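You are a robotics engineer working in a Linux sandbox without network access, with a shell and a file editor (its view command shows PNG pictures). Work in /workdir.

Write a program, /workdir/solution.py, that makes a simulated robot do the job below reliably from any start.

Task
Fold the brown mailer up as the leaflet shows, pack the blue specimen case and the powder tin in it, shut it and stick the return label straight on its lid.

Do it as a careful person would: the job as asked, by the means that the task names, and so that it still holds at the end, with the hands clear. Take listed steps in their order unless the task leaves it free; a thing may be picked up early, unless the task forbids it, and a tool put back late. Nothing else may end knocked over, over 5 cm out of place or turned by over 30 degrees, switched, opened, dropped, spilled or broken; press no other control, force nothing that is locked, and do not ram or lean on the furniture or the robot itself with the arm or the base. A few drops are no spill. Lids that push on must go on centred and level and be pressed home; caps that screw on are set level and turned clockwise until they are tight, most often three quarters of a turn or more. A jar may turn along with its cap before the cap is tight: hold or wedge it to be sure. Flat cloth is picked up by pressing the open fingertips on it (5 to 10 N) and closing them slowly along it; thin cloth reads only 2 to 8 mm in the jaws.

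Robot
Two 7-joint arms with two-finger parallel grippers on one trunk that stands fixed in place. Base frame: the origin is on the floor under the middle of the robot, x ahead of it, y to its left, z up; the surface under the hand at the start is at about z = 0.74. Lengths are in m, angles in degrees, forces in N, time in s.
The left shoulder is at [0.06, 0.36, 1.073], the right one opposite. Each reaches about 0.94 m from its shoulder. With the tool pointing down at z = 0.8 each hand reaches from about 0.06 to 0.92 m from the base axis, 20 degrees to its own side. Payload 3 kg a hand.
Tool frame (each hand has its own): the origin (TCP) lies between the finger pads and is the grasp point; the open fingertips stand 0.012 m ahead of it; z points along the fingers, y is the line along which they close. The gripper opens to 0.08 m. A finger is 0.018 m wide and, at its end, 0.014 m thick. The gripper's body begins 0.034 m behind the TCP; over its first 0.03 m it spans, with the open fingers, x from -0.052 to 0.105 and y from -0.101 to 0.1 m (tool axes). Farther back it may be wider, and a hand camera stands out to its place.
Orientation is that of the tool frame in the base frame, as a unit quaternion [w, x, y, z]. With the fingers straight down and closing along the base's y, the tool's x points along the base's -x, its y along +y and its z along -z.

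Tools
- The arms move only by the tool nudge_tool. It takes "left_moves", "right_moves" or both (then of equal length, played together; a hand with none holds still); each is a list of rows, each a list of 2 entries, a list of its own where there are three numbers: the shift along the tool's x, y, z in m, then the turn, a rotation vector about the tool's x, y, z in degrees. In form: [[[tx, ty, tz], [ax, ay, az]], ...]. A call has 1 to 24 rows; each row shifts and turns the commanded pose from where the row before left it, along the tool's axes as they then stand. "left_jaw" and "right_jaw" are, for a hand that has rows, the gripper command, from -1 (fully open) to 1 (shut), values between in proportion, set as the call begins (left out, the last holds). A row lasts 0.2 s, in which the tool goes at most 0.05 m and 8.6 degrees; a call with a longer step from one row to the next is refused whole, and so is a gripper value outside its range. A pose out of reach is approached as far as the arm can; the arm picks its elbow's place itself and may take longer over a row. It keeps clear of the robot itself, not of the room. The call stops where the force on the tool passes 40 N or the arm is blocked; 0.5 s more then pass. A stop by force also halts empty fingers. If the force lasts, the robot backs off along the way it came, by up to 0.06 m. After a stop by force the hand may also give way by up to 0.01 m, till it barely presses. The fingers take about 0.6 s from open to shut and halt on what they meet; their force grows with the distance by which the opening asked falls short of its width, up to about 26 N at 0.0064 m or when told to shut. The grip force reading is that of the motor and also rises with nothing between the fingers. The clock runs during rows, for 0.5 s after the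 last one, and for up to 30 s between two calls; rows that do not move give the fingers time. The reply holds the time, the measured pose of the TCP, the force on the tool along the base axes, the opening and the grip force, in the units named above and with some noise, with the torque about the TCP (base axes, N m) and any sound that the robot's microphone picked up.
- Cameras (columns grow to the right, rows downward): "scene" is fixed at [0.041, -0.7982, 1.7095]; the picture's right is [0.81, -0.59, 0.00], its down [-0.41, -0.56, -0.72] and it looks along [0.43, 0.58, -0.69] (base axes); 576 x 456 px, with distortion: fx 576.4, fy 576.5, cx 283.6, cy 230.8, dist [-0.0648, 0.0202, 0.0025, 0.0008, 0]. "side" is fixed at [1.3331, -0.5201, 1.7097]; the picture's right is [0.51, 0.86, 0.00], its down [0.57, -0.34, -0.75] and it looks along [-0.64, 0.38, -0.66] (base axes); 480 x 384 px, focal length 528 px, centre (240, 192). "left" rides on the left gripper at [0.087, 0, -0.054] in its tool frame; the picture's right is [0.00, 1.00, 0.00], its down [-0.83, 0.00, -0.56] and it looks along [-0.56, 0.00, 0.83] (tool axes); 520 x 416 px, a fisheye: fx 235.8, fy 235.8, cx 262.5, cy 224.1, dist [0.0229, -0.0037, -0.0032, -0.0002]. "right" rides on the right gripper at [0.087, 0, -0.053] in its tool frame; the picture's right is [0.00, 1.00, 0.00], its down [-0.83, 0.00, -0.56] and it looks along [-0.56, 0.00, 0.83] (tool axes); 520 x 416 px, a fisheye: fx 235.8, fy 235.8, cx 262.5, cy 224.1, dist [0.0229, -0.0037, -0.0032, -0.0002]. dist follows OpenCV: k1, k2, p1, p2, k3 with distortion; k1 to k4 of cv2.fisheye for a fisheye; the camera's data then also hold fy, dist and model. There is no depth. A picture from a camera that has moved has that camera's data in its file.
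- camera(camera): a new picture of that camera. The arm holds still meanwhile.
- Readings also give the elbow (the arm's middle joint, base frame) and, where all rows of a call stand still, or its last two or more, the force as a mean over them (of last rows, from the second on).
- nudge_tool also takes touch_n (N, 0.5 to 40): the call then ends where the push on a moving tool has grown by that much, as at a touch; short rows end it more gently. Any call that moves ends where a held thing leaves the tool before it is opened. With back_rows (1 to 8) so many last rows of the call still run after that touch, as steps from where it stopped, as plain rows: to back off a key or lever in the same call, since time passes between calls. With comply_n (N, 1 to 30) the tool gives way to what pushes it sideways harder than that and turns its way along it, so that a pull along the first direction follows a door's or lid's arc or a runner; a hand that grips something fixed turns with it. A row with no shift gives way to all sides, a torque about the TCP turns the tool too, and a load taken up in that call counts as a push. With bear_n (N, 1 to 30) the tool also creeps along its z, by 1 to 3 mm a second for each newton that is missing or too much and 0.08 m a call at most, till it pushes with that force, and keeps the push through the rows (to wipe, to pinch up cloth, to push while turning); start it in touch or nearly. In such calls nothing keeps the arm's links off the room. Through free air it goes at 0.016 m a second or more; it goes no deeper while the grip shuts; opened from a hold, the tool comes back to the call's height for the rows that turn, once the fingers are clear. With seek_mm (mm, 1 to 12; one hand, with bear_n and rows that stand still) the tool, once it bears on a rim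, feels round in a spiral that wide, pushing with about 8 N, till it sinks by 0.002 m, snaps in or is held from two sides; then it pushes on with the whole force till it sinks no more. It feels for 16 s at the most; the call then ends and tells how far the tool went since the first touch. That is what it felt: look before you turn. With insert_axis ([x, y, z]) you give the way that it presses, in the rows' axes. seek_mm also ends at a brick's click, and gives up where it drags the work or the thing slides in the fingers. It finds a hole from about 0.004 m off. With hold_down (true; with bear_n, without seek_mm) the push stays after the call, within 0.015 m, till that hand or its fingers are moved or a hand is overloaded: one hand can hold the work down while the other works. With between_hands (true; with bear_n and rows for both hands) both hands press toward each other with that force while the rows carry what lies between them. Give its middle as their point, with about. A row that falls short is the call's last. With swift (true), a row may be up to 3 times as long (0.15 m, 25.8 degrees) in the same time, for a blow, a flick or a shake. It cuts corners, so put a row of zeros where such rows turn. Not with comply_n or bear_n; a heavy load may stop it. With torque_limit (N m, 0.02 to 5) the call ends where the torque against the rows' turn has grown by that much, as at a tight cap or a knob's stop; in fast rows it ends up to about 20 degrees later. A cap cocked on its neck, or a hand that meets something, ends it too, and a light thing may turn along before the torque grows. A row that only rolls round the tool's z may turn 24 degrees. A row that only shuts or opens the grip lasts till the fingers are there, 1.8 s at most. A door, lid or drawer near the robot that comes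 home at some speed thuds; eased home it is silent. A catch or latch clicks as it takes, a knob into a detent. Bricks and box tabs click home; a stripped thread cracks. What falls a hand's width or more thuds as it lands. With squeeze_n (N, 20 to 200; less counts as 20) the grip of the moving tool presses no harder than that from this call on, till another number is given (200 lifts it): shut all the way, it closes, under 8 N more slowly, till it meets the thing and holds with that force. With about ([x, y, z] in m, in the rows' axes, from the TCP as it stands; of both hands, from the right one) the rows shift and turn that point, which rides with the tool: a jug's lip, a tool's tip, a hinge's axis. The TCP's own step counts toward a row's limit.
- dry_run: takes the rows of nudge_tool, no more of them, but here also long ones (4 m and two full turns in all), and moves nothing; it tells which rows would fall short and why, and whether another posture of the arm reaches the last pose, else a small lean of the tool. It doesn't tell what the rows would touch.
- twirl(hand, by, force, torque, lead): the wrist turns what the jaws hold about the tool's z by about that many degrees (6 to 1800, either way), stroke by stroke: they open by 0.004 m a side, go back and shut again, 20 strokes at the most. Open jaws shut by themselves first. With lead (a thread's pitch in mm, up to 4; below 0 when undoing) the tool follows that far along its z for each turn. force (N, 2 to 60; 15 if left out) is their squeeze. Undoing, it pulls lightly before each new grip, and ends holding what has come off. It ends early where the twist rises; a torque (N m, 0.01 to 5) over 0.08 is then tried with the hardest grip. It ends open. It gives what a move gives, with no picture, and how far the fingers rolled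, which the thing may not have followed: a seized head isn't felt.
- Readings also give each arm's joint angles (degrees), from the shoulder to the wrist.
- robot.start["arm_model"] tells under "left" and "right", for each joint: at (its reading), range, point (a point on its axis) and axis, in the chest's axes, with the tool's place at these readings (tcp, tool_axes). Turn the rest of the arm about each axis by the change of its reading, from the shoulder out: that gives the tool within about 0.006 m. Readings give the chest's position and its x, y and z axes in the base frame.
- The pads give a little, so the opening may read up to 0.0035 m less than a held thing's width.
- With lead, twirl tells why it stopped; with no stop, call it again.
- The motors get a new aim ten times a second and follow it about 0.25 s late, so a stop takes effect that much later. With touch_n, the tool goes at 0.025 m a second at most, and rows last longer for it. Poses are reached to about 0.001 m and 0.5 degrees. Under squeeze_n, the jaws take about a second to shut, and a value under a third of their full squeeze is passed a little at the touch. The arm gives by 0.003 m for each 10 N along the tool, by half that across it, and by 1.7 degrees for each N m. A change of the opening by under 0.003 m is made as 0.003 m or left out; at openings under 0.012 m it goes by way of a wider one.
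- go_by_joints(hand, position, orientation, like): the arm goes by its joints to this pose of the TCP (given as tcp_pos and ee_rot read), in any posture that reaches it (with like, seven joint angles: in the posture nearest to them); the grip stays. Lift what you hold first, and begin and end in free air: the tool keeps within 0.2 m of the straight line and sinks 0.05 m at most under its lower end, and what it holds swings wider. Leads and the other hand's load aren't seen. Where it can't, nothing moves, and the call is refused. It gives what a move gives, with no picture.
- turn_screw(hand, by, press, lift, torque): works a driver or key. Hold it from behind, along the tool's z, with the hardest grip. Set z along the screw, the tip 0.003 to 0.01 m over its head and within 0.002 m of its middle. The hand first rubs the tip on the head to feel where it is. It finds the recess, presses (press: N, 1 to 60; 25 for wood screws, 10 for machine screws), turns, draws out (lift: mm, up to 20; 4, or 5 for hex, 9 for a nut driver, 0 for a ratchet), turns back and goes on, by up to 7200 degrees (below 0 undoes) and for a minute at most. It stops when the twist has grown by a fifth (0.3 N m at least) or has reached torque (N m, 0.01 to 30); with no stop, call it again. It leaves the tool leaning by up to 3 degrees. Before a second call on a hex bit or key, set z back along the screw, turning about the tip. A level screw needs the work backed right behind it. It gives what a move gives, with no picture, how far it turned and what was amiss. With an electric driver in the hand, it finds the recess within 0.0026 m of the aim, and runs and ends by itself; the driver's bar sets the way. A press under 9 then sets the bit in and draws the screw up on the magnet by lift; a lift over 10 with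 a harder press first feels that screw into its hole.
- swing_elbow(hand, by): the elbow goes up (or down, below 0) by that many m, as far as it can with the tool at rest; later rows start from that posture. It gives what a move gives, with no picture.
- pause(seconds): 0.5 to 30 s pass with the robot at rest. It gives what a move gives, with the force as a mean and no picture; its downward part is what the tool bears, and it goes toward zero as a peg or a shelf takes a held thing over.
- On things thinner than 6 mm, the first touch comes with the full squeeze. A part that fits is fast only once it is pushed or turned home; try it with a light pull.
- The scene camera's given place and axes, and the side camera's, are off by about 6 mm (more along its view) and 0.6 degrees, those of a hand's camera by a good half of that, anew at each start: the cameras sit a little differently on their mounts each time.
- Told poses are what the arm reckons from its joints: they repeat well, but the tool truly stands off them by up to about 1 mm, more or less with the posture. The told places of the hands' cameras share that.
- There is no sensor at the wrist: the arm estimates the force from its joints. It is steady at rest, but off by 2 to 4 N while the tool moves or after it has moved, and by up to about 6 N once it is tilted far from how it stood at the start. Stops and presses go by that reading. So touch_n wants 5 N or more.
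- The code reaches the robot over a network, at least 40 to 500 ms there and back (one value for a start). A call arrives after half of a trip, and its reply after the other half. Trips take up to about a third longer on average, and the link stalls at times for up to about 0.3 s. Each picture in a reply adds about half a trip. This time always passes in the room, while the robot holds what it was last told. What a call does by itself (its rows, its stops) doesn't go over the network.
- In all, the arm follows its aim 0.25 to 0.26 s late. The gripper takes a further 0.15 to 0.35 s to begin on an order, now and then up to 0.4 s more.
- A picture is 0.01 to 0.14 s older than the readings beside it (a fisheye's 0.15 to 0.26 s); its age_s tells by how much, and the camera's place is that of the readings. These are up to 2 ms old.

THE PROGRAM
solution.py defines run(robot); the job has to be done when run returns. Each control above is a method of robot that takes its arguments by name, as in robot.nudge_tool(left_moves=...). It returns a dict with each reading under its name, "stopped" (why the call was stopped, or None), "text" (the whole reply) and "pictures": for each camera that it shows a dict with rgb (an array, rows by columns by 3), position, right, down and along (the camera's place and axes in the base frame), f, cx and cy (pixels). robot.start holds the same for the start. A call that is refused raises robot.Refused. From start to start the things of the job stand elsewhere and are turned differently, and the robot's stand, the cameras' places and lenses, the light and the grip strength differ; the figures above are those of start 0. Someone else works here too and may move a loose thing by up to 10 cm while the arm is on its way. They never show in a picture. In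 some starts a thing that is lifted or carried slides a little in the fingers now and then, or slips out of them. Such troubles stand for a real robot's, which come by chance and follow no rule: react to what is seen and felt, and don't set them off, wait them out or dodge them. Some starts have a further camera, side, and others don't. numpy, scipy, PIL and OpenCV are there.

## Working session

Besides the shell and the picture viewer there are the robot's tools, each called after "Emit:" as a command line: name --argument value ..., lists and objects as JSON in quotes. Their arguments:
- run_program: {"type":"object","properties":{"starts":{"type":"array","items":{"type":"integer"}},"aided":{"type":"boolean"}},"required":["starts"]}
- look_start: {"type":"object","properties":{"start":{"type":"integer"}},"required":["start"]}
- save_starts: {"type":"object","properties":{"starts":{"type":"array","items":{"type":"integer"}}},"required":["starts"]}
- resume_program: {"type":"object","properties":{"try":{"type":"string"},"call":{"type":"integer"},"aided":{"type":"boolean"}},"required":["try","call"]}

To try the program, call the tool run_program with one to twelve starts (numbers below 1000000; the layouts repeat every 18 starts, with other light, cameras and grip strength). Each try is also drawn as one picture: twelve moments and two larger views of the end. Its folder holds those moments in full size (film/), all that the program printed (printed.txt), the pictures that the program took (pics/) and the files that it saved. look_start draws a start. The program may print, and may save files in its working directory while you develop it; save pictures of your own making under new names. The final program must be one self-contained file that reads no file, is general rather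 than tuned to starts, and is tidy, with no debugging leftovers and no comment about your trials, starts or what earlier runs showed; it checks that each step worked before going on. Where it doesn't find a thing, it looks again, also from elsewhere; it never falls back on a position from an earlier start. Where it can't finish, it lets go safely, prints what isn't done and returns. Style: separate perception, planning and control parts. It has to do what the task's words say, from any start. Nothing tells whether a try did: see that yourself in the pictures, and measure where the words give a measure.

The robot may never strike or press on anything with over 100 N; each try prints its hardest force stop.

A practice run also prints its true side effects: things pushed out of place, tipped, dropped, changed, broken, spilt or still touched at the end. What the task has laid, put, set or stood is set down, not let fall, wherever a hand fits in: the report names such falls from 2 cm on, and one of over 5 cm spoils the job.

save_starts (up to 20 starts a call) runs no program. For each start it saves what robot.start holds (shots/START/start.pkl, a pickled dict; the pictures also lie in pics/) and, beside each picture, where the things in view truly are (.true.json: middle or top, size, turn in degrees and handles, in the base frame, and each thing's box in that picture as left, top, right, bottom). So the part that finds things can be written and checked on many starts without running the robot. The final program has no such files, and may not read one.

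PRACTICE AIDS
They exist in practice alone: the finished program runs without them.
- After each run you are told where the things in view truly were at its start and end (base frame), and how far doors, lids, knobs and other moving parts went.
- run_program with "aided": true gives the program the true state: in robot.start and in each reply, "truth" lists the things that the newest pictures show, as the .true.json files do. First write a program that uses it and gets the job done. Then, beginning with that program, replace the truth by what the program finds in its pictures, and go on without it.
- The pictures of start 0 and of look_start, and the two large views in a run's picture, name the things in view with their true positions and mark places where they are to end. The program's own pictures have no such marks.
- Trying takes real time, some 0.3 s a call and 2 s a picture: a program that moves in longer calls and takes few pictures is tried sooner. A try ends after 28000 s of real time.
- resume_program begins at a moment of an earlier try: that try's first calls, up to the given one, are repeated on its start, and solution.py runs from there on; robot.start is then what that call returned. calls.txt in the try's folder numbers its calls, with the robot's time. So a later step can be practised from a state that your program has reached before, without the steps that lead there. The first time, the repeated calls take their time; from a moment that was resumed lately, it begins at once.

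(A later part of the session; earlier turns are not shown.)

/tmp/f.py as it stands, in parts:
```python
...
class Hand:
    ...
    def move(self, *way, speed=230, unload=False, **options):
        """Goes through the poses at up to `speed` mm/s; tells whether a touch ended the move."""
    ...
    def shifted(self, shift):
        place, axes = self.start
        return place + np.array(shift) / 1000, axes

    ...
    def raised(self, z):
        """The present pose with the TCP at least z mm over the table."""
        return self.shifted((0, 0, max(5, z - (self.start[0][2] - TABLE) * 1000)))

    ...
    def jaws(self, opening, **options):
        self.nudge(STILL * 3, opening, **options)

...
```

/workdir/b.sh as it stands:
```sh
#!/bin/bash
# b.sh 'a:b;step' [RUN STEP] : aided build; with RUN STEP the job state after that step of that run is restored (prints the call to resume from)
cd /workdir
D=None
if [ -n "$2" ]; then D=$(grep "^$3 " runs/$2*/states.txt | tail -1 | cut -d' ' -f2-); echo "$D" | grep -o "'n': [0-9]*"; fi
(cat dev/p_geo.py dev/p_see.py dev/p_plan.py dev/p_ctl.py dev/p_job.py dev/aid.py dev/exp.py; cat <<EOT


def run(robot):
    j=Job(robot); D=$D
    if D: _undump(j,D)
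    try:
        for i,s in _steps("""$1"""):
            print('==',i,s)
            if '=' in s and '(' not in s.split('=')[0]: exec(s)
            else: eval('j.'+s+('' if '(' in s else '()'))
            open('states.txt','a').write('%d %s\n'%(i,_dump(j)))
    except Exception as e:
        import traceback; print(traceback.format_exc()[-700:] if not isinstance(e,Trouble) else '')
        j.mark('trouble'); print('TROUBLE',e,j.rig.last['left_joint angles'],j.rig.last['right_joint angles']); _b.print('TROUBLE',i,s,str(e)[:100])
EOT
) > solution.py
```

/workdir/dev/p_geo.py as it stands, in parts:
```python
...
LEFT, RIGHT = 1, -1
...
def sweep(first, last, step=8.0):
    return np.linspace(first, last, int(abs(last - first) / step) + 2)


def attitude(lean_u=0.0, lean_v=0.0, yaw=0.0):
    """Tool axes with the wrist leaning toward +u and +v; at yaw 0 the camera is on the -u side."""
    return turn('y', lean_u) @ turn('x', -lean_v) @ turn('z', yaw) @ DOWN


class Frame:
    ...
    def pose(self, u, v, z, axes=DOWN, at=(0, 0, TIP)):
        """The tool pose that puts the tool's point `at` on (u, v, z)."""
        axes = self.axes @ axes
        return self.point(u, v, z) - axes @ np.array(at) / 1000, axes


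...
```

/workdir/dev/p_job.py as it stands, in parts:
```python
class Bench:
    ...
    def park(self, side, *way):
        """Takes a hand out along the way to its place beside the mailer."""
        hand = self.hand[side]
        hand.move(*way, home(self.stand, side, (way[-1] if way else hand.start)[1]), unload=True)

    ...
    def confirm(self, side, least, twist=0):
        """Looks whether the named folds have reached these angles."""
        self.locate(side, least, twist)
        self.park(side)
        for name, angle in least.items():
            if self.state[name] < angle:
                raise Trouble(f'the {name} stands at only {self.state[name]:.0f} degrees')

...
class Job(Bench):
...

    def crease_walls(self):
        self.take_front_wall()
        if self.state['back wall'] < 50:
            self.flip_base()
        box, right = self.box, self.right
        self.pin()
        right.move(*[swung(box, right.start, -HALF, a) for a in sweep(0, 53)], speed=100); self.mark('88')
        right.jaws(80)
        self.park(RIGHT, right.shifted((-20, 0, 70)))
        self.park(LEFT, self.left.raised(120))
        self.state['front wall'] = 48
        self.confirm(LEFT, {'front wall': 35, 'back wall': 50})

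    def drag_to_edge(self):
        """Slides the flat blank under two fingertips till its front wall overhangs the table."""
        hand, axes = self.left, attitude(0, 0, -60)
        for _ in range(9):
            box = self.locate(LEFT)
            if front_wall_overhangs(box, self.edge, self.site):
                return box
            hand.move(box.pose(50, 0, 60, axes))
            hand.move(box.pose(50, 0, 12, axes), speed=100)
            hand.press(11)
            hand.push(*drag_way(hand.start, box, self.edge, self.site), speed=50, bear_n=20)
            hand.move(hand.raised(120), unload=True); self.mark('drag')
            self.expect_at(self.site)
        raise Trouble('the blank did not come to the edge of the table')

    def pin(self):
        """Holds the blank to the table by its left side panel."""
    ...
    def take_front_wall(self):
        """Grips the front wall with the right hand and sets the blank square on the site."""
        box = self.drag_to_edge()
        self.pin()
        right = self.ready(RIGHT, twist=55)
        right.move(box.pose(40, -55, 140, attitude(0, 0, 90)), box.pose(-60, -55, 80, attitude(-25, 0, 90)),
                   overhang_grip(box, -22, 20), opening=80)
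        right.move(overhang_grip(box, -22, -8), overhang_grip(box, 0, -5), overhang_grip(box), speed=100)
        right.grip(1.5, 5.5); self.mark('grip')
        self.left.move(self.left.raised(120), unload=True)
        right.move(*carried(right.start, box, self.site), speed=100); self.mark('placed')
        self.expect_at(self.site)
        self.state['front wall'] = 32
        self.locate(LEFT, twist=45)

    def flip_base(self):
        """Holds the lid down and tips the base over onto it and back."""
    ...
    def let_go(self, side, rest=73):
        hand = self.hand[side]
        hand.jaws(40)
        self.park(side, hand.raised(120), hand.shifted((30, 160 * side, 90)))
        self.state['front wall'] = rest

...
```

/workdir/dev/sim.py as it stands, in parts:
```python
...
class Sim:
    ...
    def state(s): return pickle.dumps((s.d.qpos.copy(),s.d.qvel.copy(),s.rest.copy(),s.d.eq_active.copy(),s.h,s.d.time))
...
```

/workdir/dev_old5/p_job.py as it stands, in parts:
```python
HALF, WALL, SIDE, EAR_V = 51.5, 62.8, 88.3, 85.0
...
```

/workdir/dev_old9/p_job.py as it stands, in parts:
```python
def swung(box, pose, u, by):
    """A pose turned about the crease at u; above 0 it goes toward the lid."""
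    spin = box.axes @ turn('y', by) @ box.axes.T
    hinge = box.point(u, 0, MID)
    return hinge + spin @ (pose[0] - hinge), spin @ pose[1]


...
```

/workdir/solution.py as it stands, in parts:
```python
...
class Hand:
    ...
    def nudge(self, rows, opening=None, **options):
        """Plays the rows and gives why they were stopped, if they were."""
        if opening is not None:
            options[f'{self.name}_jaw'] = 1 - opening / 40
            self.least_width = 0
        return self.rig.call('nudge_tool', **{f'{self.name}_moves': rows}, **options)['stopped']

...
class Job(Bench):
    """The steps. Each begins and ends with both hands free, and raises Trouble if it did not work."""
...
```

Emit:
resume_program --try "055_start19" --call 89 --aided true

```text
start 19: the program ran to its end; ended at 176 s after 10 calls; force stops 1, the hardest at 90 N; side effects: parcel left inner is still touched; picture: runs/056_start19/film.png
truly, at the start (base frame, m): brown mailer middle [0.562, -0.078, 0.741], turned -59.0 degrees; blue specimen case middle [0.58, 0.231, 0.749], turned -116.0 degrees; brown mailer inside top [0.565, -0.076, 0.743], turned -59.0 degrees; powder tin middle [0.715, 0.282, 0.749], turned -90.0 degrees; return label middle [0.619, -0.363, 0.816], turned -76.0 degrees; brown mailer right front ear middle [0.547, -0.212, 0.741], turned to -0.0 degrees (shut 90.0, open 0.0); label feeder middle [0.661, -0.352, 0.777], turned -76.0 degrees; brown mailer right outer wall middle [0.623, -0.181, 0.741], turned to -0.0 degrees (shut 90.0, open 0.0); brown mailer right wall top middle [0.641, -0.211, 0.741], turned to -0.0 degrees (shut 90.0, open 0.0); brown mailer front wall middle [0.491, -0.12, 0.741], turned to 0.0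 degrees (shut 90.0, open 0.0); brown mailer right inner wall middle [0.658, -0.24, 0.741], turned to -0.0 degrees (shut 90.0, open 0.0); brown mailer right back ear middle [0.687, -0.128, 0.741], turned to 0.0 degrees (shut 90.0, open 0.0); brown mailer left inner wall middle [0.465, 0.084, 0.741], turned to -0.0 degrees (shut 90.0, open 0.0); brown mailer left front ear middle [0.436, -0.027, 0.741], turned to -0.0 degrees (shut 90.0, open 0.0); brown mailer left wall top middle [0.482, 0.055, 0.741], turned to -0.0 degrees (shut 90.0, open 0.0); brown mailer back wall middle [0.633, -0.035, 0.741], turned to -0.0 degrees (shut 90.0, open 0.0)
truly, at the end (base frame, m): brown mailer middle [0.478, -0.056, 0.741], turned -89.0 degrees; blue specimen case middle [0.58, 0.231, 0.749], turned -116.0 degrees; brown mailer inside top [0.482, -0.056, 0.743], turned -89.0 degrees; powder tin middle [0.715, 0.282, 0.749], turned -90.0 degrees; return label middle [0.619, -0.363, 0.816], turned -76.0 degrees; brown mailer left inner wall middle [0.475, 0.133, 0.741], turned to 0.5 degrees (shut 90.0, open 0.0); brown mailer left wall top middle [0.476, 0.099, 0.742], turned to -0.5 degrees (shut 90.0, open 0.0); brown mailer left outer wall middle [0.476, 0.064, 0.742], turned to 0.1 degrees (shut 90.0, open 0.0); brown mailer front wall middle [0.402, -0.057, 0.761], turned to 37.8 degrees (shut 90.0, open 0.0); brown mailer right front ear middle [0.405, -0.165, 0.76], turned to 0.2 degrees (shut 90.0, open 0.0); brown mailer left back ear middle [0.54, 0.052, 0.769], turned to 0.0 degrees (shut 90.0, open 0.0); brown mailer left front ear middle [0.401, 0.05, 0.76], turned to 0.1 degrees (shut 90.0, open 0.0); brown mailer right outer wall middle [0.48, -0.176, 0.742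], turned to 0.1 degrees (shut 90.0, open 0.0); brown mailer left lid wing middle [0.573, 0.045, 0.845], turned to -0.0 degrees (shut 90.0, open 0.0); brown mailer right wall top middle [0.481, -0.211, 0.742], turned to -0.1 degrees (shut 90.0, open 0.0); brown mailer back wall middle [0.542, -0.055, 0.771], turned to 66.6 degrees (shut 90.0, open 0.0)
truly, parts that move: brown mailer right front ear turns from 90 (shut) to 0 (open) degrees: -0 at the start, -0 to 0.2 on the way, 0.2 at the end; brown mailer right outer wall turns from 90 (shut) to 0 (open) degrees: -0 at the start, -3.4 to 0.4 on the way, 0.1 at the end; brown mailer right wall top turns from 90 (shut) to 0 (open) degrees: -0 at the start, -0.1 to -0 on the way, -0.1 at the end; brown mailer front wall turns from 90 (shut) to 0 (open) degrees: 0 at the start, -47.7 to 86.3 on the way, 37.8 at the end; brown mailer right inner wall turns from 90 (shut) to 0 (open) degrees: -0 at the start, -0 to -0 on the way, -0 at the end; brown mailer right back ear turns from 90 (shut) to 0 (open) degrees: 0 at the start, 0 to 0 on the way, 0 at the end; brown mailer left inner wall turns from 90 (shut) to 0 (open) degrees: -0 at the start, -0 to 0.7 on the way, 0.5 at the end; brown mailer left front ear turns from 90 (shut) to 0 (open) degrees: -0 at the start, -0 to 0.1 on the way, 0.1 at the end
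```

```bash
cd /workdir && cut -c1-200 runs/056_start19/log.txt
```

```text
== -1 x1
start    t167 c29 471 -55 -0.3 tilt 1 fw=47 bw=66 F [-5  3 27] [ 0 -2 -1] w 79.9 79.9 z 2.8 31.4
   * nudge stops so far: 1, the hardest at 90 N
   STOP stopped in row 1 (left hand): the force on the tool passed its limit at 90 N (the readings are from after the stop); the commanded pose is now the measured one
row      t168 c30 477 -56 1.0 tilt 0 fw=38 bw=67 F [-1  0  1] [-2  0  1] w 79.9 79.9 z 3.7 41.9
   tcp [0.4702, 0.1155, 0.7559] [0.4114, -0.1065, 0.7941]
   * pause stops so far: 1, the hardest at 90 N
   * pause stops so far: 1, the hardest at 90 N
seen     t171 c34 478 -56 0.7 tilt 0 fw=38 bw=67 F [0 1 0] [-1  0  0] w 79.9 79.9 z 3.1 40.3
   * nudge stops so far: 1, the hardest at 90 N
row      t172 c35 478 -56 1.0 tilt 0 fw=38 bw=67 F [0 0 0] [-1  0  0] w 79.9 79.9 z 3.1 75.2
   tcp [0.4721, 0.1161, 0.7553] [0.4028, -0.1088, 0.8274]
   * pause stops so far: 1, the hardest at 90 N
   * pause stops so far: 1, the hardest at 90 N
seen     t175 c39 478 -56 1.0 tilt 0 fw=38 bw=67 F [0 0 1] [-1  0  0] w 79.9 79.9 z 3.1 75.1
```

```bash
cd /workdir && cat > dev/exp.py <<'EOF'
def _x1(j):
    j.mark('start')
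    for k in range(8):
        j.right.nudge([[[0,0.0003,-0.0015],[0,0,0]]]*2); j.mark('row')
Job.x1=_x1
EOF
./b.sh 'x1' 055_start19 0; python3 -m py_compile solution.py
```

```text
'n': 29
```

Emit:
resume_program --try "055_start19" --call 89 --aided true

```text
start 19: the program ran to its end; ended at 177 s after 8 calls; force stops 0; side effects: parcel left inner is still touched; picture: runs/057_start19/film.png
truly, at the start (base frame, m): brown mailer middle [0.562, -0.078, 0.741], turned -59.0 degrees; blue specimen case middle [0.58, 0.231, 0.749], turned -116.0 degrees; brown mailer inside top [0.565, -0.076, 0.743], turned -59.0 degrees; powder tin middle [0.715, 0.282, 0.749], turned -90.0 degrees; return label middle [0.619, -0.363, 0.816], turned -76.0 degrees; brown mailer right front ear middle [0.547, -0.212, 0.741], turned to -0.0 degrees (shut 90.0, open 0.0); label feeder middle [0.661, -0.352, 0.777], turned -76.0 degrees; brown mailer right outer wall middle [0.623, -0.181, 0.741], turned to -0.0 degrees (shut 90.0, open 0.0); brown mailer right wall top middle [0.641, -0.211, 0.741], turned to -0.0 degrees (shut 90.0, open 0.0); brown mailer front wall middle [0.491, -0.12, 0.741], turned to 0.0 degrees (shut 90.0, open 0.0); brown mailer right inner wall middle [0.658, -0.24, 0.741], turned to -0.0 degrees (shut 90.0, open 0.0); brown mailer right back ear middle [0.687, -0.128, 0.741], turned to 0.0 degrees (shut 90.0, open 0.0); brown mailer left inner wall middle [0.465, 0.084, 0.741], turned to -0.0 degrees (shut 90.0, open 0.0); brown mailer left front ear middle [0.436, -0.027, 0.741], turned to -0.0 degrees (shut 90.0, open 0.0); brown mailer left wall top middle [0.482, 0.055, 0.741], turned to -0.0 degrees (shut 90.0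, open 0.0); brown mailer back wall middle [0.633, -0.035, 0.741], turned to -0.0 degrees (shut 90.0, open 0.0)
truly, at the end (base frame, m): brown mailer middle [0.471, -0.055, 0.742], turned -91.0 degrees; blue specimen case middle [0.58, 0.231, 0.749], turned -116.0 degrees; brown mailer inside top [0.475, -0.055, 0.743], turned -91.0 degrees; powder tin middle [0.715, 0.282, 0.749], turned -90.0 degrees; return label middle [0.619, -0.363, 0.816], turned -76.0 degrees; brown mailer left wall top middle [0.472, 0.1, 0.741], turned to -0.4 degrees (shut 90.0, open 0.0); brown mailer left inner wall middle [0.472, 0.134, 0.741], turned to 0.5 degrees (shut 90.0, open 0.0); brown mailer left outer wall middle [0.472, 0.065, 0.742], turned to 0.0 degrees (shut 90.0, open 0.0); brown mailer right front ear middle [0.396, -0.162, 0.762], turned to 0.2 degrees (shut 90.0, open 0.0); brown mailer front wall middle [0.396, -0.054, 0.762], turned to 41.9 degrees (shut 90.0, open 0.0); brown mailer left back ear middle [0.535, 0.052, 0.769], turned to 0.0 degrees (shut 90.0, open 0.0); brown mailer left front ear middle [0.398, 0.053, 0.762], turned to 0.1 degrees (shut 90.0, open 0.0); brown mailer right outer wall middle [0.47, -0.175, 0.742], turned to 0.0 degrees (shut 90.0, open 0.0); brown mailer right wall top middle [0.469, -0.21, 0.742], turned to -0.0 degrees (shut 90.0, open 0.0); brown mailer right back ear middle [0.533, -0.163, 0.769], turned to 0.0 degrees (shut 90.0, open 0.0); brown mailer back wall middle [0.535, -0.055, 0.77], turned to 66.3 degrees (shut 90.0, open 0.0)
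truly, parts that move: brown mailer right front ear turns from 90 (shut) to 0 (open) degrees: -0 at the start, -0 to 0.2 on the way, 0.2 at the end; brown mailer right outer wall turns from 90 (shut) to 0 (open) degrees: -0 at the start, -0 to -0 on the way, 0 at the end; brown mailer right wall top turns from 90 (shut) to 0 (open) degrees: -0 at the start, -0 to -0 on the way, -0 at the end; brown mailer front wall turns from 90 (shut) to 0 (open) degrees: 0 at the start, 0 to 46.7 on the way, 41.9 at the end; brown mailer right inner wall turns from 90 (shut) to 0 (open) degrees: -0 at the start, -0 to -0 on the way, -0 at the end; brown mailer right back ear turns from 90 (shut) to 0 (open) degrees: 0 at the start, 0 to 0 on the way, 0 at the end; brown mailer left inner wall turns from 90 (shut) to 0 (open) degrees: -0 at the start, -0 to 0.5 on the way, 0.5 at the end; brown mailer left front ear turns from 90 (shut) to 0 (open) degrees: -0 at the start, -0 to 0.1 on the way, 0.1 at the end
```

```bash
cd /workdir && grep -v "stops so far" runs/057_start19/log.txt | cut -c1-130
```

```text
== -1 x1
start    t167 c29 471 -55 -0.3 tilt 1 fw=47 bw=66 F [-5  3 27] [ 0 -2 -1] w 79.9 79.9 z 2.8 31.4
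row      t168 c30 471 -55 -0.3 tilt 1 fw=47 bw=66 F [-5  3 28] [ 0 -1 -1] w 79.9 79.9 z 2.8 33.6
row      t169 c31 471 -55 -0.3 tilt 0 fw=46 bw=66 F [-5  3 28] [ 0 -1 -1] w 79.9 79.9 z 2.8 37.1
row      t170 c32 471 -55 -0.3 tilt 0 fw=46 bw=66 F [-5  2 27] [ 1  0 -2] w 79.9 79.9 z 2.8 40.0
row      t172 c33 471 -55 -0.3 tilt 0 fw=45 bw=66 F [-5  2 27] [ 0 -1 -1] w 79.9 79.9 z 2.8 42.7
row      t173 c34 471 -55 -0.6 tilt 0 fw=45 bw=66 F [-5  3 28] [ 0 -1 -2] w 79.9 79.9 z 2.8 46.5
row      t174 c35 471 -55 -0.6 tilt 0 fw=42 bw=66 F [-4  2 27] [ 1 -2 -2] w 79.9 79.9 z 2.8 48.9
row      t175 c36 471 -55 -0.6 tilt 0 fw=42 bw=66 F [-4  3 27] [ 0 -2 -2] w 79.9 79.9 z 2.8 51.9
row      t176 c37 471 -55 -0.6 tilt 0 fw=42 bw=66 F [-4  2 26] [ 0 -2 -2] w 79.9 79.9 z 2.8 55.2
```

```bash
cd /workdir && : > dev/exp.py && python3 - <<'EOF'
s=open('dev/p_job.py').read()
old=s[s.index("    def crease_walls"):s.index("    def drag_to_edge")]
new='''    def crease_walls(self):
        if self.state['back wall'] > 50 and self.state['front wall'] > 28:
            return
        self.take_front_wall()
        if self.state['back wall'] < 50:
            self.flip_base()
        box, right = self.box, self.right
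        self.pin()
        right.move(*[swung(box, right.start, -HALF, a) for a in sweep(0, 53)], speed=100); self.mark('88')
        right.jaws(80)
        right.move(right.shifted((-18, 0, 2)), right.shifted((-18, 0, 25)), speed=50, unload=True)
        self.park(RIGHT, right.shifted((0, 0, 45)))
        self.park(LEFT, self.left.raised(120))
        self.state['front wall'] = 44
        self.confirm(LEFT, {'front wall': 28, 'back wall': 50})

'''
s=s.replace(old,new)
s=s.replace("right.move(box.pose(40, -55, 140, attitude(0, 0, 90)),","right.move(box.pose(0, -55, 140, attitude(0, 0, 90)),")
s=s.replace("""        hand.jaws(40)
        self.park(side, hand.raised(120), hand.shifted((30, 160 * side, 90)))""","""        hand.jaws(50)
        self.park(side, hand.raised(120), hand.shifted((30, 160 * side, 90)))""")
open('dev/p_job.py','w').write(s)
EOF
python3 dev/ks.py 'range(18)' '0:3' | cut -c1-120 | paste -sd' ' | sed 's/ L\([0-9]\)/\nL\1/g' | sed 's/  */ /g'
```

```text
L0 site 448 -22 t=164 1 do(1): Rjump=-31
L1 site 470 -54 t=164 1 do(1): Rjump=-34
L2 site 448 60 t=167 1 do(1): Ljump=-26 Rjump=-23 2 do(2): Ljump=-26
L3 site 448 2 t=166 1 do(1): Rjump=-29
L4 site 470 -35 t=164 1 do(1): Rjump=-32
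L5 site 448 -51 t=163 1 do(1): Rjump=-35
L6 site 470 117 t=166 1 do(1): Ljump=-22 gap=27(bulge-l7) 2 do(2): Ljump=-22
L7 site 470 -44 t=163 1 do(1): Rjump=-33
L8 site 448 15 t=164 1 do(1): Rjump=-27
L9 site 470 115 t=165 1 do(1): gap=27(bulge-l7)
L10 site 448 -18 t=165 1 do(1): Rjump=-31
L11 site 520 85 t=165 1 do(1): gap=25(bulge-l7)
L12 site 448 -40 t=165 1 do(1): Rjump=-33
L13 site 448 2 t=163 1 do(1): Rjump=-29
L14 site 448 -45 t=163 1 do(1): Rjump=-34
L15 site 448 105 t=165 1 do(1): Ljump=-32 2 do(2): Ljump=-32
L16 site 448 49 t=165 1 do(1): Ljump=-24 Rjump=-24 2 do(2): Ljump=-24
L17 site 448 -15 t=163 1 do(1): Rjump=-30
```

```bash
cd /workdir && ./b.sh ':' && python3 -m py_compile solution.py
```

```text
(no output)
```

Emit:
run_program --starts '[19,20,23,27,33,29]' --aided true

```text
start 19: the program ran to its end; ended at 973 s after 522 calls; force stops 0; side effects: none; picture: runs/058_start19/film.png
truly, at the start (base frame, m): brown mailer middle [0.562, -0.078, 0.741], turned -59.0 degrees; blue specimen case middle [0.58, 0.231, 0.749], turned -116.0 degrees; brown mailer inside top [0.565, -0.076, 0.743], turned -59.0 degrees; powder tin middle [0.715, 0.282, 0.749], turned -90.0 degrees; return label middle [0.619, -0.363, 0.816], turned -76.0 degrees; brown mailer right front ear middle [0.547, -0.212, 0.741], turned to -0.0 degrees (shut 90.0, open 0.0); label feeder middle [0.661, -0.352, 0.777], turned -76.0 degrees; brown mailer right outer wall middle [0.623, -0.181, 0.741], turned to -0.0 degrees (shut 90.0, open 0.0); brown mailer right wall top middle [0.641, -0.211, 0.741], turned to -0.0 degrees (shut 90.0, open 0.0); brown mailer front wall middle [0.491, -0.12, 0.741], turned to 0.0 degrees (shut 90.0, open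 0.0); brown mailer right inner wall middle [0.658, -0.24, 0.741], turned to -0.0 degrees (shut 90.0, open 0.0); brown mailer right back ear middle [0.687, -0.128, 0.741], turned to 0.0 degrees (shut 90.0, open 0.0); brown mailer left inner wall middle [0.465, 0.084, 0.741], turned to -0.0 degrees (shut 90.0, open 0.0); brown mailer left front ear middle [0.436, -0.027, 0.741], turned to -0.0 degrees (shut 90.0, open 0.0); brown mailer left wall top middle [0.482, 0.055, 0.741], turned to -0.0 degrees (shut 90.0, open 0.0); brown mailer back wall middle [0.633, -0.035, 0.741], turned to -0.0 degrees (shut 90.0, open 0.0)
truly, at the end (base frame, m): brown mailer middle [0.471, -0.047, 0.741], turned -93.0 degrees; blue specimen case middle [0.472, -0.021, 0.752], turned -1.0 degrees; brown mailer inside top [0.475, -0.047, 0.743], turned -93.0 degrees; powder tin middle [0.459, -0.074, 0.752], turned -91.0 degrees; return label middle [0.469, -0.048, 0.804], turned -93.0 degrees; label feeder middle [0.661, -0.352, 0.777], turned -76.0 degrees; brown mailer left wall top middle [0.475, 0.038, 0.804], turned to 94.2 degrees (shut 90.0, open 0.0); brown mailer right wall top middle [0.467, -0.132, 0.804], turned to 91.1 degrees (shut 90.0, open 0.0); brown mailer left back ear middle [0.503, 0.037, 0.771], turned to 89.5 degrees (shut 90.0, open 0.0); brown mailer left outer wall middle [0.475, 0.042, 0.773], turned to 89.6 degrees (shut 90.0, open 0.0); brown mailer right outer wall middle [0.466, -0.135, 0.773], turned to 89.6 degrees (shut 90.0, open 0.0); brown mailer left inner wall middle [0.475, 0.035, 0.773], turned to 85.1 degrees (shut 90.0, open 0.0); brown mailer left lid wing middle [0.476, 0.027, 0.779], turned to 98.8 degrees (shut 90.0, open 0.0); brown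 mailer right inner wall middle [0.467, -0.128, 0.774], turned to 88.2 degrees (shut 90.0, open 0.0); brown mailer right lid wing middle [0.469, -0.118, 0.78], turned to 103.3 degrees (shut 90.0, open 0.0); brown mailer left front ear middle [0.446, 0.04, 0.772], turned to 89.4 degrees (shut 90.0, open 0.0)
truly, parts that move: brown mailer right front ear turns from 90 (shut) to 0 (open) degrees: -0 at the start, -1.5 to 153 on the way, 89.4 at the end; brown mailer right outer wall turns from 90 (shut) to 0 (open) degrees: -0 at the start, -3.5 to 90.4 on the way, 89.6 at the end; brown mailer right wall top turns from 90 (shut) to 0 (open) degrees: -0 at the start, -0 to 98.4 on the way, 91.1 at the end; brown mailer front wall turns from 90 (shut) to 0 (open) degrees: 0 at the start, -47.8 to 135.6 on the way, 89.3 at the end; brown mailer right inner wall turns from 90 (shut) to 0 (open) degrees: -0 at the start, -0.1 to 108.9 on the way, 88.2 at the end; brown mailer right back ear turns from 90 (shut) to 0 (open) degrees: 0 at the start, 0 to 157.3 on the way, 89.5 at the end; brown mailer left inner wall turns from 90 (shut) to 0 (open) degrees: -0 at the start, -0 to 109.2 on the way, 85.1 at the end; brown mailer left front ear turns from 90 (shut) to 0 (open) degrees: -0 at the start, -1.5 to 150 on the way, 89.4 at the end

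start 20: the program ran to its end; ended at 1097 s after 563 calls; force stops 0; side effects: none; picture: runs/058_start20/film.png
truly, at the start (base frame, m): brown mailer middle [0.579, 0.091, 0.742], turned -131.0 degrees; blue specimen case middle [0.536, 0.357, 0.749], turned -88.0 degrees; brown mailer inside top [0.582, 0.089, 0.743], turned -131.0 degrees; powder tin middle [0.662, 0.394, 0.749], turned -84.0 degrees; return label middle [0.563, -0.264, 0.816], turned -92.0 degrees; label feeder middle [0.606, -0.266, 0.777], turned -92.0 degrees; brown mailer left front ear middle [0.587, 0.226, 0.742], turned to -0.0 degrees (shut 90.0, open 0.0); brown mailer right back ear middle [0.571, -0.043, 0.742], turned to -0.0 degrees (shut 90.0, open 0.0); brown mailer right lid wing middle [0.638, -0.092, 0.742], turned to 0.0 degrees (shut 90.0, open 0.0); brown mailer right inner wall middle [0.456, -0.052, 0.742], turned to 0.0 degrees (shut 90.0, open 0.0); brown mailer front wall middle [0.516, 0.145, 0.742], turned to -0.0 degrees (shut 90.0, open 0.0); brown mailer right wall top middle [0.478, -0.026, 0.742], turned to 0.0 degrees (shut 90.0, open 0.0); brown mailer right outer wall middle [0.501, 0.0, 0.742], turned to -0.0 degrees (shut 90.0, open 0.0); brown mailer left outer wall middle [0.657, 0.182, 0.742], turned to -0.0 degrees (shut 90.0, open 0.0); brown mailer left wall top middle [0.68, 0.209, 0.742], turned to 0.0 degrees (shut 90.0, open 0.0); brown mailer left inner wall middle [0.702, 0.235, 0.742], turned to 0.0 degrees (shut 90.0, open 0.0)
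truly, at the end (base frame, m): brown mailer middle [0.45, 0.067, 0.741], turned -92.0 degrees; blue specimen case middle [0.45, 0.096, 0.752], turned -2.0 degrees; brown mailer inside top [0.454, 0.067, 0.743], turned -92.0 degrees; return label middle [0.447, 0.068, 0.804], turned -92.0 degrees; label feeder middle [0.605, -0.266, 0.777], turned -92.0 degrees; brown mailer left wall top middle [0.454, 0.153, 0.804], turned to 94.3 degrees (shut 90.0, open 0.0); brown mailer right wall top middle [0.446, -0.018, 0.805], turned to 90.4 degrees (shut 90.0, open 0.0); brown mailer left back ear middle [0.482, 0.151, 0.771], turned to 89.5 degrees (shut 90.0, open 0.0); brown mailer right back ear middle [0.474, -0.019, 0.771], turned to 89.5 degrees (shut 90.0, open 0.0); brown mailer left outer wall middle [0.454, 0.156, 0.773], turned to 89.6 degrees (shut 90.0, open 0.0); brown mailer right outer wall middle [0.446, -0.021, 0.773], turned to 89.6 degrees (shut 90.0, open 0.0); brown mailer left inner wall middle [0.453, 0.149, 0.773], turned to 85.0 degrees (shut 90.0, open 0.0); brown mailer left lid wing middle [0.455, 0.141, 0.779], turned to 99.0 degrees (shut 90.0, open 0.0); brown mailer right inner wall middle [0.446, -0.014, 0.774], turned to 89.0 degrees (shut 90.0, open 0.0); brown mailer right lid wing middle [0.448, -0.004, 0.78], turned to 103.2 degrees (shut 90.0, open 0.0); brown mailer left front ear middle [0.424, 0.154, 0.772], turned to 89.4 degrees (shut 90.0, open 0.0)
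truly, parts that move: brown mailer left front ear turns from 90 (shut) to 0 (open) degrees: -0 at the start, -2.6 to 148 on the way, 89.4 at the end; brown mailer right back ear turns from 90 (shut) to 0 (open) degrees: -0 at the start, -0 to 156.6 on the way, 89.5 at the end; brown mailer right lid wing turns from 90 (shut) to 0 (open) degrees: 0 at the start, -0.2 to 172 on the way, 103.2 at the end; brown mailer right inner wall turns from 90 (shut) to 0 (open) degrees: 0 at the start, 0 to 109 on the way, 89 at the end; brown mailer front wall turns from 90 (shut) to 0 (open) degrees: -0 at the start, -48.7 to 136.6 on the way, 89.3 at the end; brown mailer right wall top turns from 90 (shut) to 0 (open) degrees: 0 at the start, 0 to 98.6 on the way, 90.4 at the end; brown mailer right outer wall turns from 90 (shut) to 0 (open) degrees: -0 at the start, -3.5 to 90.4 on the way, 89.6 at the end; brown mailer left outer wall turns from 90 (shut) to 0 (open) degrees: -0 at the start, -2.9 to 90.4 on the way, 89.6 at the end

start 23: the program ran to its end; ended at 1079 s after 522 calls; force stops 0; side effects: none; picture: runs/058_start23/film.png
truly, at the start (base frame, m): brown mailer middle [0.512, -0.076, 0.741], turned -64.0 degrees; blue specimen case middle [0.513, 0.238, 0.749], turned -57.0 degrees; brown mailer inside top [0.516, -0.074, 0.743], turned -64.0 degrees; powder tin middle [0.636, 0.304, 0.749], turned -111.0 degrees; return label middle [0.549, -0.37, 0.816], turned -94.0 degrees; brown mailer right wall top middle [0.579, -0.216, 0.741], turned to -0.0 degrees (shut 90.0, open 0.0); brown mailer right outer wall middle [0.564, -0.184, 0.741], turned to -0.0 degrees (shut 90.0, open 0.0); brown mailer right front ear middle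 [0.485, -0.208, 0.741], turned to -0.0 degrees (shut 90.0, open 0.0); brown mailer right inner wall middle [0.594, -0.246, 0.741], turned to -0.0 degrees (shut 90.0, open 0.0); label feeder middle [0.592, -0.373, 0.777], turned -94.0 degrees; brown mailer right back ear middle [0.632, -0.138, 0.741], turned to 0.0 degrees (shut 90.0, open 0.0); brown mailer left inner wall middle [0.431, 0.094, 0.741], turned to -0.0 degrees (shut 90.0, open 0.0); brown mailer front wall middle [0.438, -0.112, 0.741], turned to 0.0 degrees (shut 90.0, open 0.0); brown mailer left wall top middle [0.445, 0.064, 0.741], turned to -0.0 degrees (shut 90.0, open 0.0); brown mailer left back ear middle [0.539, 0.056, 0.741], turned to 0.0 degrees (shut 90.0, open 0.0); brown mailer left lid wing middle [0.617, 0.085, 0.741], turned to 0.0 degrees (shut 90.0, open 0.0)
truly, at the end (base frame, m): brown mailer middle [0.454, -0.042, 0.741], turned -94.0 degrees; blue specimen case middle [0.456, -0.014, 0.752], turned -2.0 degrees; brown mailer inside top [0.458, -0.042, 0.743], turned -94.0 degrees; powder tin middle [0.444, -0.068, 0.752], turned -114.0 degrees; return label middle [0.454, -0.041, 0.804], turned -94.0 degrees; label feeder middle [0.592, -0.373, 0.777], turned -94.0 degrees; brown mailer left wall top middle [0.46, 0.043, 0.804], turned to 94.3 degrees (shut 90.0, open 0.0); brown mailer right wall top middle [0.449, -0.127, 0.804], turned to 90.9 degrees (shut 90.0, open 0.0); brown mailer left back ear middle [0.488, 0.041, 0.771], turned to 89.5 degrees (shut 90.0, open 0.0); brown mailer right back ear middle [0.477, -0.129, 0.771], turned to 89.5 degrees (shut 90.0, open 0.0); brown mailer left outer wall middle [0.46, 0.046, 0.773], turned to 89.6 degrees (shut 90.0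, open 0.0); brown mailer left inner wall middle [0.46, 0.039, 0.773], turned to 85.1 degrees (shut 90.0, open 0.0); brown mailer right outer wall middle [0.448, -0.131, 0.773], turned to 89.6 degrees (shut 90.0, open 0.0); brown mailer left lid wing middle [0.461, 0.031, 0.779], turned to 99.5 degrees (shut 90.0, open 0.0); brown mailer right inner wall middle [0.449, -0.123, 0.774], turned to 88.4 degrees (shut 90.0, open 0.0); brown mailer right lid wing middle [0.451, -0.114, 0.78], turned to 103.3 degrees (shut 90.0, open 0.0)
truly, parts that move: brown mailer right wall top turns from 90 (shut) to 0 (open) degrees: -0 at the start, -0 to 98.5 on the way, 90.9 at the end; brown mailer right outer wall turns from 90 (shut) to 0 (open) degrees: -0 at the start, -3.3 to 90.4 on the way, 89.6 at the end; brown mailer right front ear turns from 90 (shut) to 0 (open) degrees: -0 at the start, -3.3 to 147.3 on the way, 89.4 at the end; brown mailer right inner wall turns from 90 (shut) to 0 (open) degrees: -0 at the start, -0 to 110.2 on the way, 88.4 at the end; brown mailer right back ear turns from 90 (shut) to 0 (open) degrees: 0 at the start, 0 to 153.8 on the way, 89.5 at the end; brown mailer left inner wall turns from 90 (shut) to 0 (open) degrees: -0 at the start, -0 to 109.1 on the way, 85.1 at the end; brown mailer front wall turns from 90 (shut) to 0 (open) degrees: 0 at the start, -48.7 to 137.2 on the way, 89.3 at the end; brown mailer left wall top turns from 90 (shut) to 0 (open) degrees: -0 at the start, -0.5 to 99.1 on the way, 94.3 at the end

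start 27: the program ran to its end; ended at 1114 s after 520 calls; force stops 1, the hardest at 40 N; side effects: none; picture: runs/058_start27/film.png
truly, at the start (base frame, m): brown mailer middle [0.563, 0.151, 0.741], turned -118.0 degrees; blue specimen case middle [0.544, 0.389, 0.749], turned -95.0 degrees; brown mailer inside top [0.567, 0.149, 0.743], turned -118.0 degrees; powder tin middle [0.702, 0.395, 0.749], turned -60.0 degrees; return label middle [0.624, -0.185, 0.816], turned -120.0 degrees; brown mailer right inner wall middle [0.474, -0.015, 0.741], turned to -0.0 degrees (shut 90.0, open 0.0); brown mailer right wall top middle [0.49, 0.015, 0.741], turned to -0.0 degrees (shut 90.0, open 0.0); brown mailer right outer wall middle [0.506, 0.045, 0.741], turned to -0.0 degrees (shut 90.0, open 0.0); brown mailer right back ear middle [0.584, 0.017, 0.741], turned to 0.0 degrees (shut 90.0, open 0.0); brown mailer right front ear middle [0.44, 0.095, 0.741], turned to -0.0 degrees (shut 90.0, open 0.0); brown mailer left front ear middle [0.543, 0.284, 0.741], turned to -0.0 degrees (shut 90.0, open 0.0); brown mailer right lid wing middle [0.66, -0.015, 0.741], turned to 0.0 degrees (shut 90.0, open 0.0); brown mailer left inner wall middle [0.653, 0.317, 0.741], turned to -0.0 degrees (shut 90.0, open 0.0); brown mailer left wall top middle [0.637, 0.287, 0.741], turned to -0.0 degrees (shut 90.0, open 0.0); label feeder middle [0.662, -0.206, 0.777], turned -120.0 degrees; brown mailer back wall middle [0.636, 0.111, 0.741], turned to -0.0 degrees (shut 90.0, open 0.0)
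truly, at the end (base frame, m): brown mailer middle [0.467, 0.126, 0.741], turned -96.0 degrees; blue specimen case middle [0.464, 0.154, 0.752], turned -4.0 degrees; brown mailer inside top [0.471, 0.126, 0.743], turned -96.0 degrees; powder tin middle [0.45, 0.102, 0.752], turned -65.0 degrees; return label middle [0.465, 0.129, 0.804], turned -96.0 degrees; label feeder middle [0.662, -0.206, 0.777], turned -120.0 degrees; brown mailer left wall top middle [0.475, 0.211, 0.804], turned to 94.7 degrees (shut 90.0, open 0.0); brown mailer right wall top middle [0.458, 0.042, 0.804], turned to 91.4 degrees (shut 90.0, open 0.0); brown mailer right back ear middle [0.486, 0.039, 0.771], turned to 89.5 degrees (shut 90.0, open 0.0); brown mailer left outer wall middle [0.476, 0.215, 0.773], turned to 89.6 degrees (shut 90.0, open 0.0); brown mailer left inner wall middle [0.475, 0.207, 0.773], turned to 84.6 degrees (shut 90.0, open 0.0); brown mailer right outer wall middle [0.457, 0.038, 0.773], turned to 89.6 degrees (shut 90.0, open 0.0); brown mailer right inner wall middle [0.458, 0.046, 0.774], turned to 87.9 degrees (shut 90.0, open 0.0); brown mailer left front ear middle [0.446, 0.214, 0.772], turned to 89.4 degrees (shut 90.0, open 0.0); brown mailer right front ear middle [0.429, 0.045, 0.772], turned to 89.4 degrees (shut 90.0, open 0.0); brown mailer back wall middle [0.517, 0.121, 0.773], turned to 91.2 degrees (shut 90.0, open 0.0)
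truly, parts that move: brown mailer right inner wall turns from 90 (shut) to 0 (open) degrees: -0 at the start, -0 to 109.7 on the way, 87.9 at the end; brown mailer right wall top turns from 90 (shut) to 0 (open) degrees: -0 at the start, -0 to 94.3 on the way, 91.4 at the end; brown mailer right outer wall turns from 90 (shut) to 0 (open) degrees: -0 at the start, -3.4 to 90.5 on the way, 89.6 at the end; brown mailer right back ear turns from 90 (shut) to 0 (open) degrees: 0 at the start, 0 to 155.9 on the way, 89.5 at the end; brown mailer right front ear turns from 90 (shut) to 0 (open) degrees: -0 at the start, -2.7 to 150 on the way, 89.4 at the end; brown mailer left front ear turns from 90 (shut) to 0 (open) degrees: -0 at the start, -2.7 to 149.5 on the way, 89.4 at the end; brown mailer right lid wing turns from 90 (shut) to 0 (open) degrees: 0 at the start, 0 to 172 on the way, 103.3 at the end; brown mailer left inner wall turns from 90 (shut) to 0 (open) degrees: -0 at the start, -0 to 109.8 on the way, 84.6 at the end

start 33: the program ran to its end; ended at 934 s after 533 calls; force stops 1, the hardest at 40 N; side effects: none; picture: runs/058_start33/film.png
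truly, at the start (base frame, m): brown mailer middle [0.548, 0.141, 0.741], turned -118.0 degrees; blue specimen case middle [0.47, 0.399, 0.749], turned -75.0 degrees; brown mailer inside top [0.551, 0.139, 0.743], turned -118.0 degrees; powder tin middle [0.641, 0.444, 0.749], turned -81.0 degrees; return label middle [0.564, -0.217, 0.816], turned -101.0 degrees; brown mailer right lid wing middle [0.647, -0.024, 0.741], turned to 0.0 degrees (shut 90.0, open 0.0); brown mailer left front ear middle [0.525, 0.274, 0.741], turned to -0.0 degrees (shut 90.0, open 0.0); brown mailer right back ear middle [0.57, 0.007, 0.741], turned to 0.0 degrees (shut 90.0, open 0.0); label feeder middle [0.606, -0.225, 0.777], turned -101.0 degrees; brown mailer lid middle [0.693, 0.064, 0.741], turned to -0.0 degrees (shut 90.0, open 0.0); brown mailer tuck flap middle [0.762, 0.028, 0.741], turned to -0.0 degrees (shut 90.0, open 0.0); brown mailer back wall middle [0.621, 0.102, 0.741], turned to -0.0 degrees (shut 90.0, open 0.0); brown mailer right outer wall middle [0.492, 0.034, 0.741], turned to -0.0 degrees (shut 90.0, open 0.0); brown mailer right wall top middle [0.476, 0.003, 0.741], turned to -0.0 degrees (shut 90.0, open 0.0); brown mailer front wall middle [0.474, 0.179, 0.741], turned to 0.0 degrees (shut 90.0, open 0.0); brown mailer left wall top middle [0.619, 0.278, 0.741], turned to -0.0 degrees (shut 90.0, open 0.0)
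truly, at the end (base frame, m): brown mailer middle [0.46, 0.113, 0.741], turned -95.0 degrees; blue specimen case middle [0.46, 0.14, 0.752], turned -4.0 degrees; brown mailer inside top [0.464, 0.112, 0.743], turned -95.0 degrees; powder tin middle [0.447, 0.086, 0.752], turned -86.0 degrees; return label middle [0.459, 0.117, 0.804], turned -95.0 degrees; label feeder middle [0.606, -0.225, 0.777], turned -101.0 degrees; brown mailer left wall top middle [0.468, 0.197, 0.804], turned to 94.3 degrees (shut 90.0, open 0.0); brown mailer right wall top middle [0.452, 0.028, 0.804], turned to 93.7 degrees (shut 90.0, open 0.0); brown mailer left back ear middle [0.497, 0.195, 0.771], turned to 89.5 degrees (shut 90.0, open 0.0); brown mailer right back ear middle [0.481, 0.025, 0.771], turned to 89.5 degrees (shut 90.0, open 0.0); brown mailer left outer wall middle [0.469, 0.201, 0.773], turned to 89.6 degrees (shut 90.0, open 0.0); brown mailer left inner wall middle [0.468, 0.194, 0.773], turned to 85.0 degrees (shut 90.0, open 0.0); brown mailer left lid wing middle [0.469, 0.186, 0.779], turned to 98.7 degrees (shut 90.0, open 0.0); brown mailer right outer wall middle [0.452, 0.024, 0.773], turned to 89.6 degrees (shut 90.0, open 0.0); brown mailer right inner wall middle [0.453, 0.032, 0.773], turned to 85.6 degrees (shut 90.0, open 0.0); brown mailer left front ear middle [0.439, 0.2, 0.772], turned to 89.4 degrees (shut 90.0, open 0.0)
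truly, parts that move: brown mailer right lid wing turns from 90 (shut) to 0 (open) degrees: 0 at the start, 0 to 172 on the way, 103.2 at the end; brown mailer left front ear turns from 90 (shut) to 0 (open) degrees: -0 at the start, -5 to 149.5 on the way, 89.4 at the end; brown mailer right back ear turns from 90 (shut) to 0 (open) degrees: 0 at the start, 0 to 156.6 on the way, 89.5 at the end; brown mailer lid turns from 90 (shut) to 0 (open) degrees: -0 at the start, -3.3 to 91.5 on the way, 91.5 at the end; brown mailer tuck flap turns from 90 (shut) to 0 (open) degrees: -0 at the start, -0 to 123.4 on the way, 88.1 at the end; brown mailer back wall turns from 90 (shut) to 0 (open) degrees: -0 at the start, -0 to 138.8 on the way, 91.2 at the end; brown mailer right outer wall turns from 90 (shut) to 0 (open) degrees: -0 at the start, -3.4 to 90.5 on the way, 89.6 at the end; brown mailer right wall top turns from 90 (shut) to 0 (open) degrees: -0 at the start, -0.1 to 99.5 on the way, 93.7 at the end

start 29: the program ran to its end; ended at 860 s after 523 calls; force stops 0; side effects: none; picture: runs/058_start29/film.png
truly, at the start (base frame, m): brown mailer middle [0.587, -0.006, 0.741], turned -110.0 degrees; blue specimen case middle [0.643, 0.397, 0.749], turned -63.0 degrees; brown mailer inside top [0.591, -0.008, 0.743], turned -110.0 degrees; powder tin middle [0.749, 0.349, 0.749], turned -127.0 degrees; return label middle [0.67, -0.256, 0.816], turned -96.0 degrees; label feeder middle [0.713, -0.261, 0.777], turned -96.0 degrees; brown mailer right inner wall middle [0.522, -0.184, 0.741], turned to -0.0 degrees (shut 90.0, open 0.0); brown mailer right back ear middle [0.627, -0.135, 0.741], turned to 0.0 degrees (shut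 90.0, open 0.0); brown mailer right wall top middle [0.534, -0.152, 0.741], turned to -0.0 degrees (shut 90.0, open 0.0); brown mailer right outer wall middle [0.546, -0.119, 0.741], turned to -0.0 degrees (shut 90.0, open 0.0); brown mailer right lid wing middle [0.707, -0.156, 0.741], turned to 0.0 degrees (shut 90.0, open 0.0); brown mailer right front ear middle [0.473, -0.079, 0.741], turned to -0.0 degrees (shut 90.0, open 0.0); brown mailer back wall middle [0.665, -0.035, 0.741], turned to -0.0 degrees (shut 90.0, open 0.0); brown mailer lid middle [0.741, -0.062, 0.741], turned to -0.0 degrees (shut 90.0, open 0.0); brown mailer front wall middle [0.509, 0.022, 0.741], turned to 0.0 degrees (shut 90.0, open 0.0); brown mailer tuck flap middle [0.814, -0.089, 0.741], turned to -0.0 degrees (shut 90.0, open 0.0)
truly, at the end (base frame, m): brown mailer middle [0.53, 0.087, 0.741], turned -94.0 degrees; blue specimen case middle [0.533, 0.114, 0.752], turned -3.0 degrees; brown mailer inside top [0.534, 0.087, 0.743], turned -94.0 degrees; powder tin middle [0.517, 0.063, 0.752], turned -130.0 degrees; return label middle [0.529, 0.089, 0.804], turned -94.0 degrees; label feeder middle [0.712, -0.261, 0.777], turned -96.0 degrees; brown mailer left wall top middle [0.535, 0.172, 0.804], turned to 94.2 degrees (shut 90.0, open 0.0); brown mailer right wall top middle [0.524, 0.002, 0.804], turned to 93.8 degrees (shut 90.0, open 0.0); brown mailer left back ear middle [0.564, 0.17, 0.771], turned to 89.5 degrees (shut 90.0, open 0.0); brown mailer left outer wall middle [0.536, 0.176, 0.773], turned to 89.6 degrees (shut 90.0, open 0.0); brown mailer right back ear middle [0.553, 0.001, 0.771], turned to 89.5 degrees (shut 90.0, open 0.0); brown mailer left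 inner wall middle [0.535, 0.169, 0.773], turned to 85.1 degrees (shut 90.0, open 0.0); brown mailer left lid wing middle [0.536, 0.161, 0.779], turned to 98.3 degrees (shut 90.0, open 0.0); brown mailer right outer wall middle [0.524, -0.001, 0.773], turned to 89.6 degrees (shut 90.0, open 0.0); brown mailer right inner wall middle [0.525, 0.006, 0.773], turned to 85.5 degrees (shut 90.0, open 0.0); brown mailer right lid wing middle [0.527, 0.016, 0.78], turned to 103.2 degrees (shut 90.0, open 0.0)
truly, parts that move: brown mailer right inner wall turns from 90 (shut) to 0 (open) degrees: -0 at the start, -0 to 108.6 on the way, 85.5 at the end; brown mailer right back ear turns from 90 (shut) to 0 (open) degrees: 0 at the start, 0 to 156.9 on the way, 89.5 at the end; brown mailer right wall top turns from 90 (shut) to 0 (open) degrees: -0 at the start, -0 to 98.6 on the way, 93.8 at the end; brown mailer right outer wall turns from 90 (shut) to 0 (open) degrees: -0 at the start, -3.2 to 90.5 on the way, 89.6 at the end; brown mailer right lid wing turns from 90 (shut) to 0 (open) degrees: 0 at the start, 0 to 172 on the way, 103.2 at the end; brown mailer right front ear turns from 90 (shut) to 0 (open) degrees: -0 at the start, -2.7 to 150.5 on the way, 89.4 at the end; brown mailer back wall turns from 90 (shut) to 0 (open) degrees: -0 at the start, -0 to 130.7 on the way, 91.1 at the end; brown mailer lid turns from 90 (shut) to 0 (open) degrees: -0 at the start, -3 to 91.5 on the way, 91.5 at the end
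```

```bash
cd /workdir; cp -r dev dev_old11; for s in 19 20 23 27 33 29; do echo "# $s"; awk '/^== /{st=$2} /^Trouble|STOP|^again|^lost| lost /{print st,prev; print st,$0} {if($0!~/stops so far/) prev=$0}' runs/058_start$s/log.txt | sed 's/  */ /g' | cut -c1-170; done
```

```text
# 19
# 20
9 J [ 44 21 -32 147 39 18 -24] [ 20 5 -8 138 57 42 -123]
9 Trouble: the left hand lost what it held.
10 68 t860 c405 449 66 -2.0 tilt 0 lwt=94 lw=99 f=108 l=65 low=90 liw=85 lfe=90 lbe=90 fw=90 rw=103 rwt=90 F [-3 2 17] [0 2 6] w 49.3 44.5 z 74.5 82.3 case [-1. 28. 12.] 
10 STOP stopped in row 3 (right hand): the held thing left the tool; the commanded pose is now the measured one
# 23
10 68 t827 c364 454 -43 -4.0 tilt 0 lwt=94 lw=100 f=110 l=66 low=90 liw=85 lfe=90 lbe=90 fw=90 rw=103 rwt=91 F [-6 -3 20] [0 3 5] w 49.7 44.6 z 74.6 80.5 case [ 2. 27. 12
10 STOP stopped in row 3 (right hand): the held thing left the tool; the commanded pose is now the measured one
# 27
1 SEEN 2 locate q=0.93 err -0.0 0.3 -0.5 
1 STOP stopped in row 18 (left hand): the force on the tool passed its limit at 40 N (the readings are from after the stop); the commanded pose is now the measured one
# 33
1 SEEN 2 locate q=0.93 err 1.0 -1.5 0.3 
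1 STOP stopped in row 6 (left hand): the force on the tool passed its limit at 40 N (the readings are from after the stop); the commanded pose is now the measured one
10 68 t732 c375 458 110 -5.0 tilt 0 lwt=94 lw=99 f=112 l=65 low=90 liw=85 lfe=90 lbe=90 fw=90 rw=103 rwt=94 F [-3 1 18] [-1 -1 4] w 49.5 44.6 z 73.8 81.4 case [-3. 27. 12
10 STOP stopped in row 3 (right hand): the held thing left the tool; the commanded pose is now the measured one
# 29
10 68 t672 c365 528 85 -4.0 tilt 0 lwt=94 lw=98 f=110 l=65 low=90 liw=85 lfe=90 lbe=90 fw=90 rw=103 rwt=94 F [ 1 1 18] [-2 1 6] w 49.8 44.9 z 74.6 80.9 case [ 2. 26. 12.]
10 STOP stopped in row 3 (right hand): the held thing left the tool; the commanded pose is now the measured one
```

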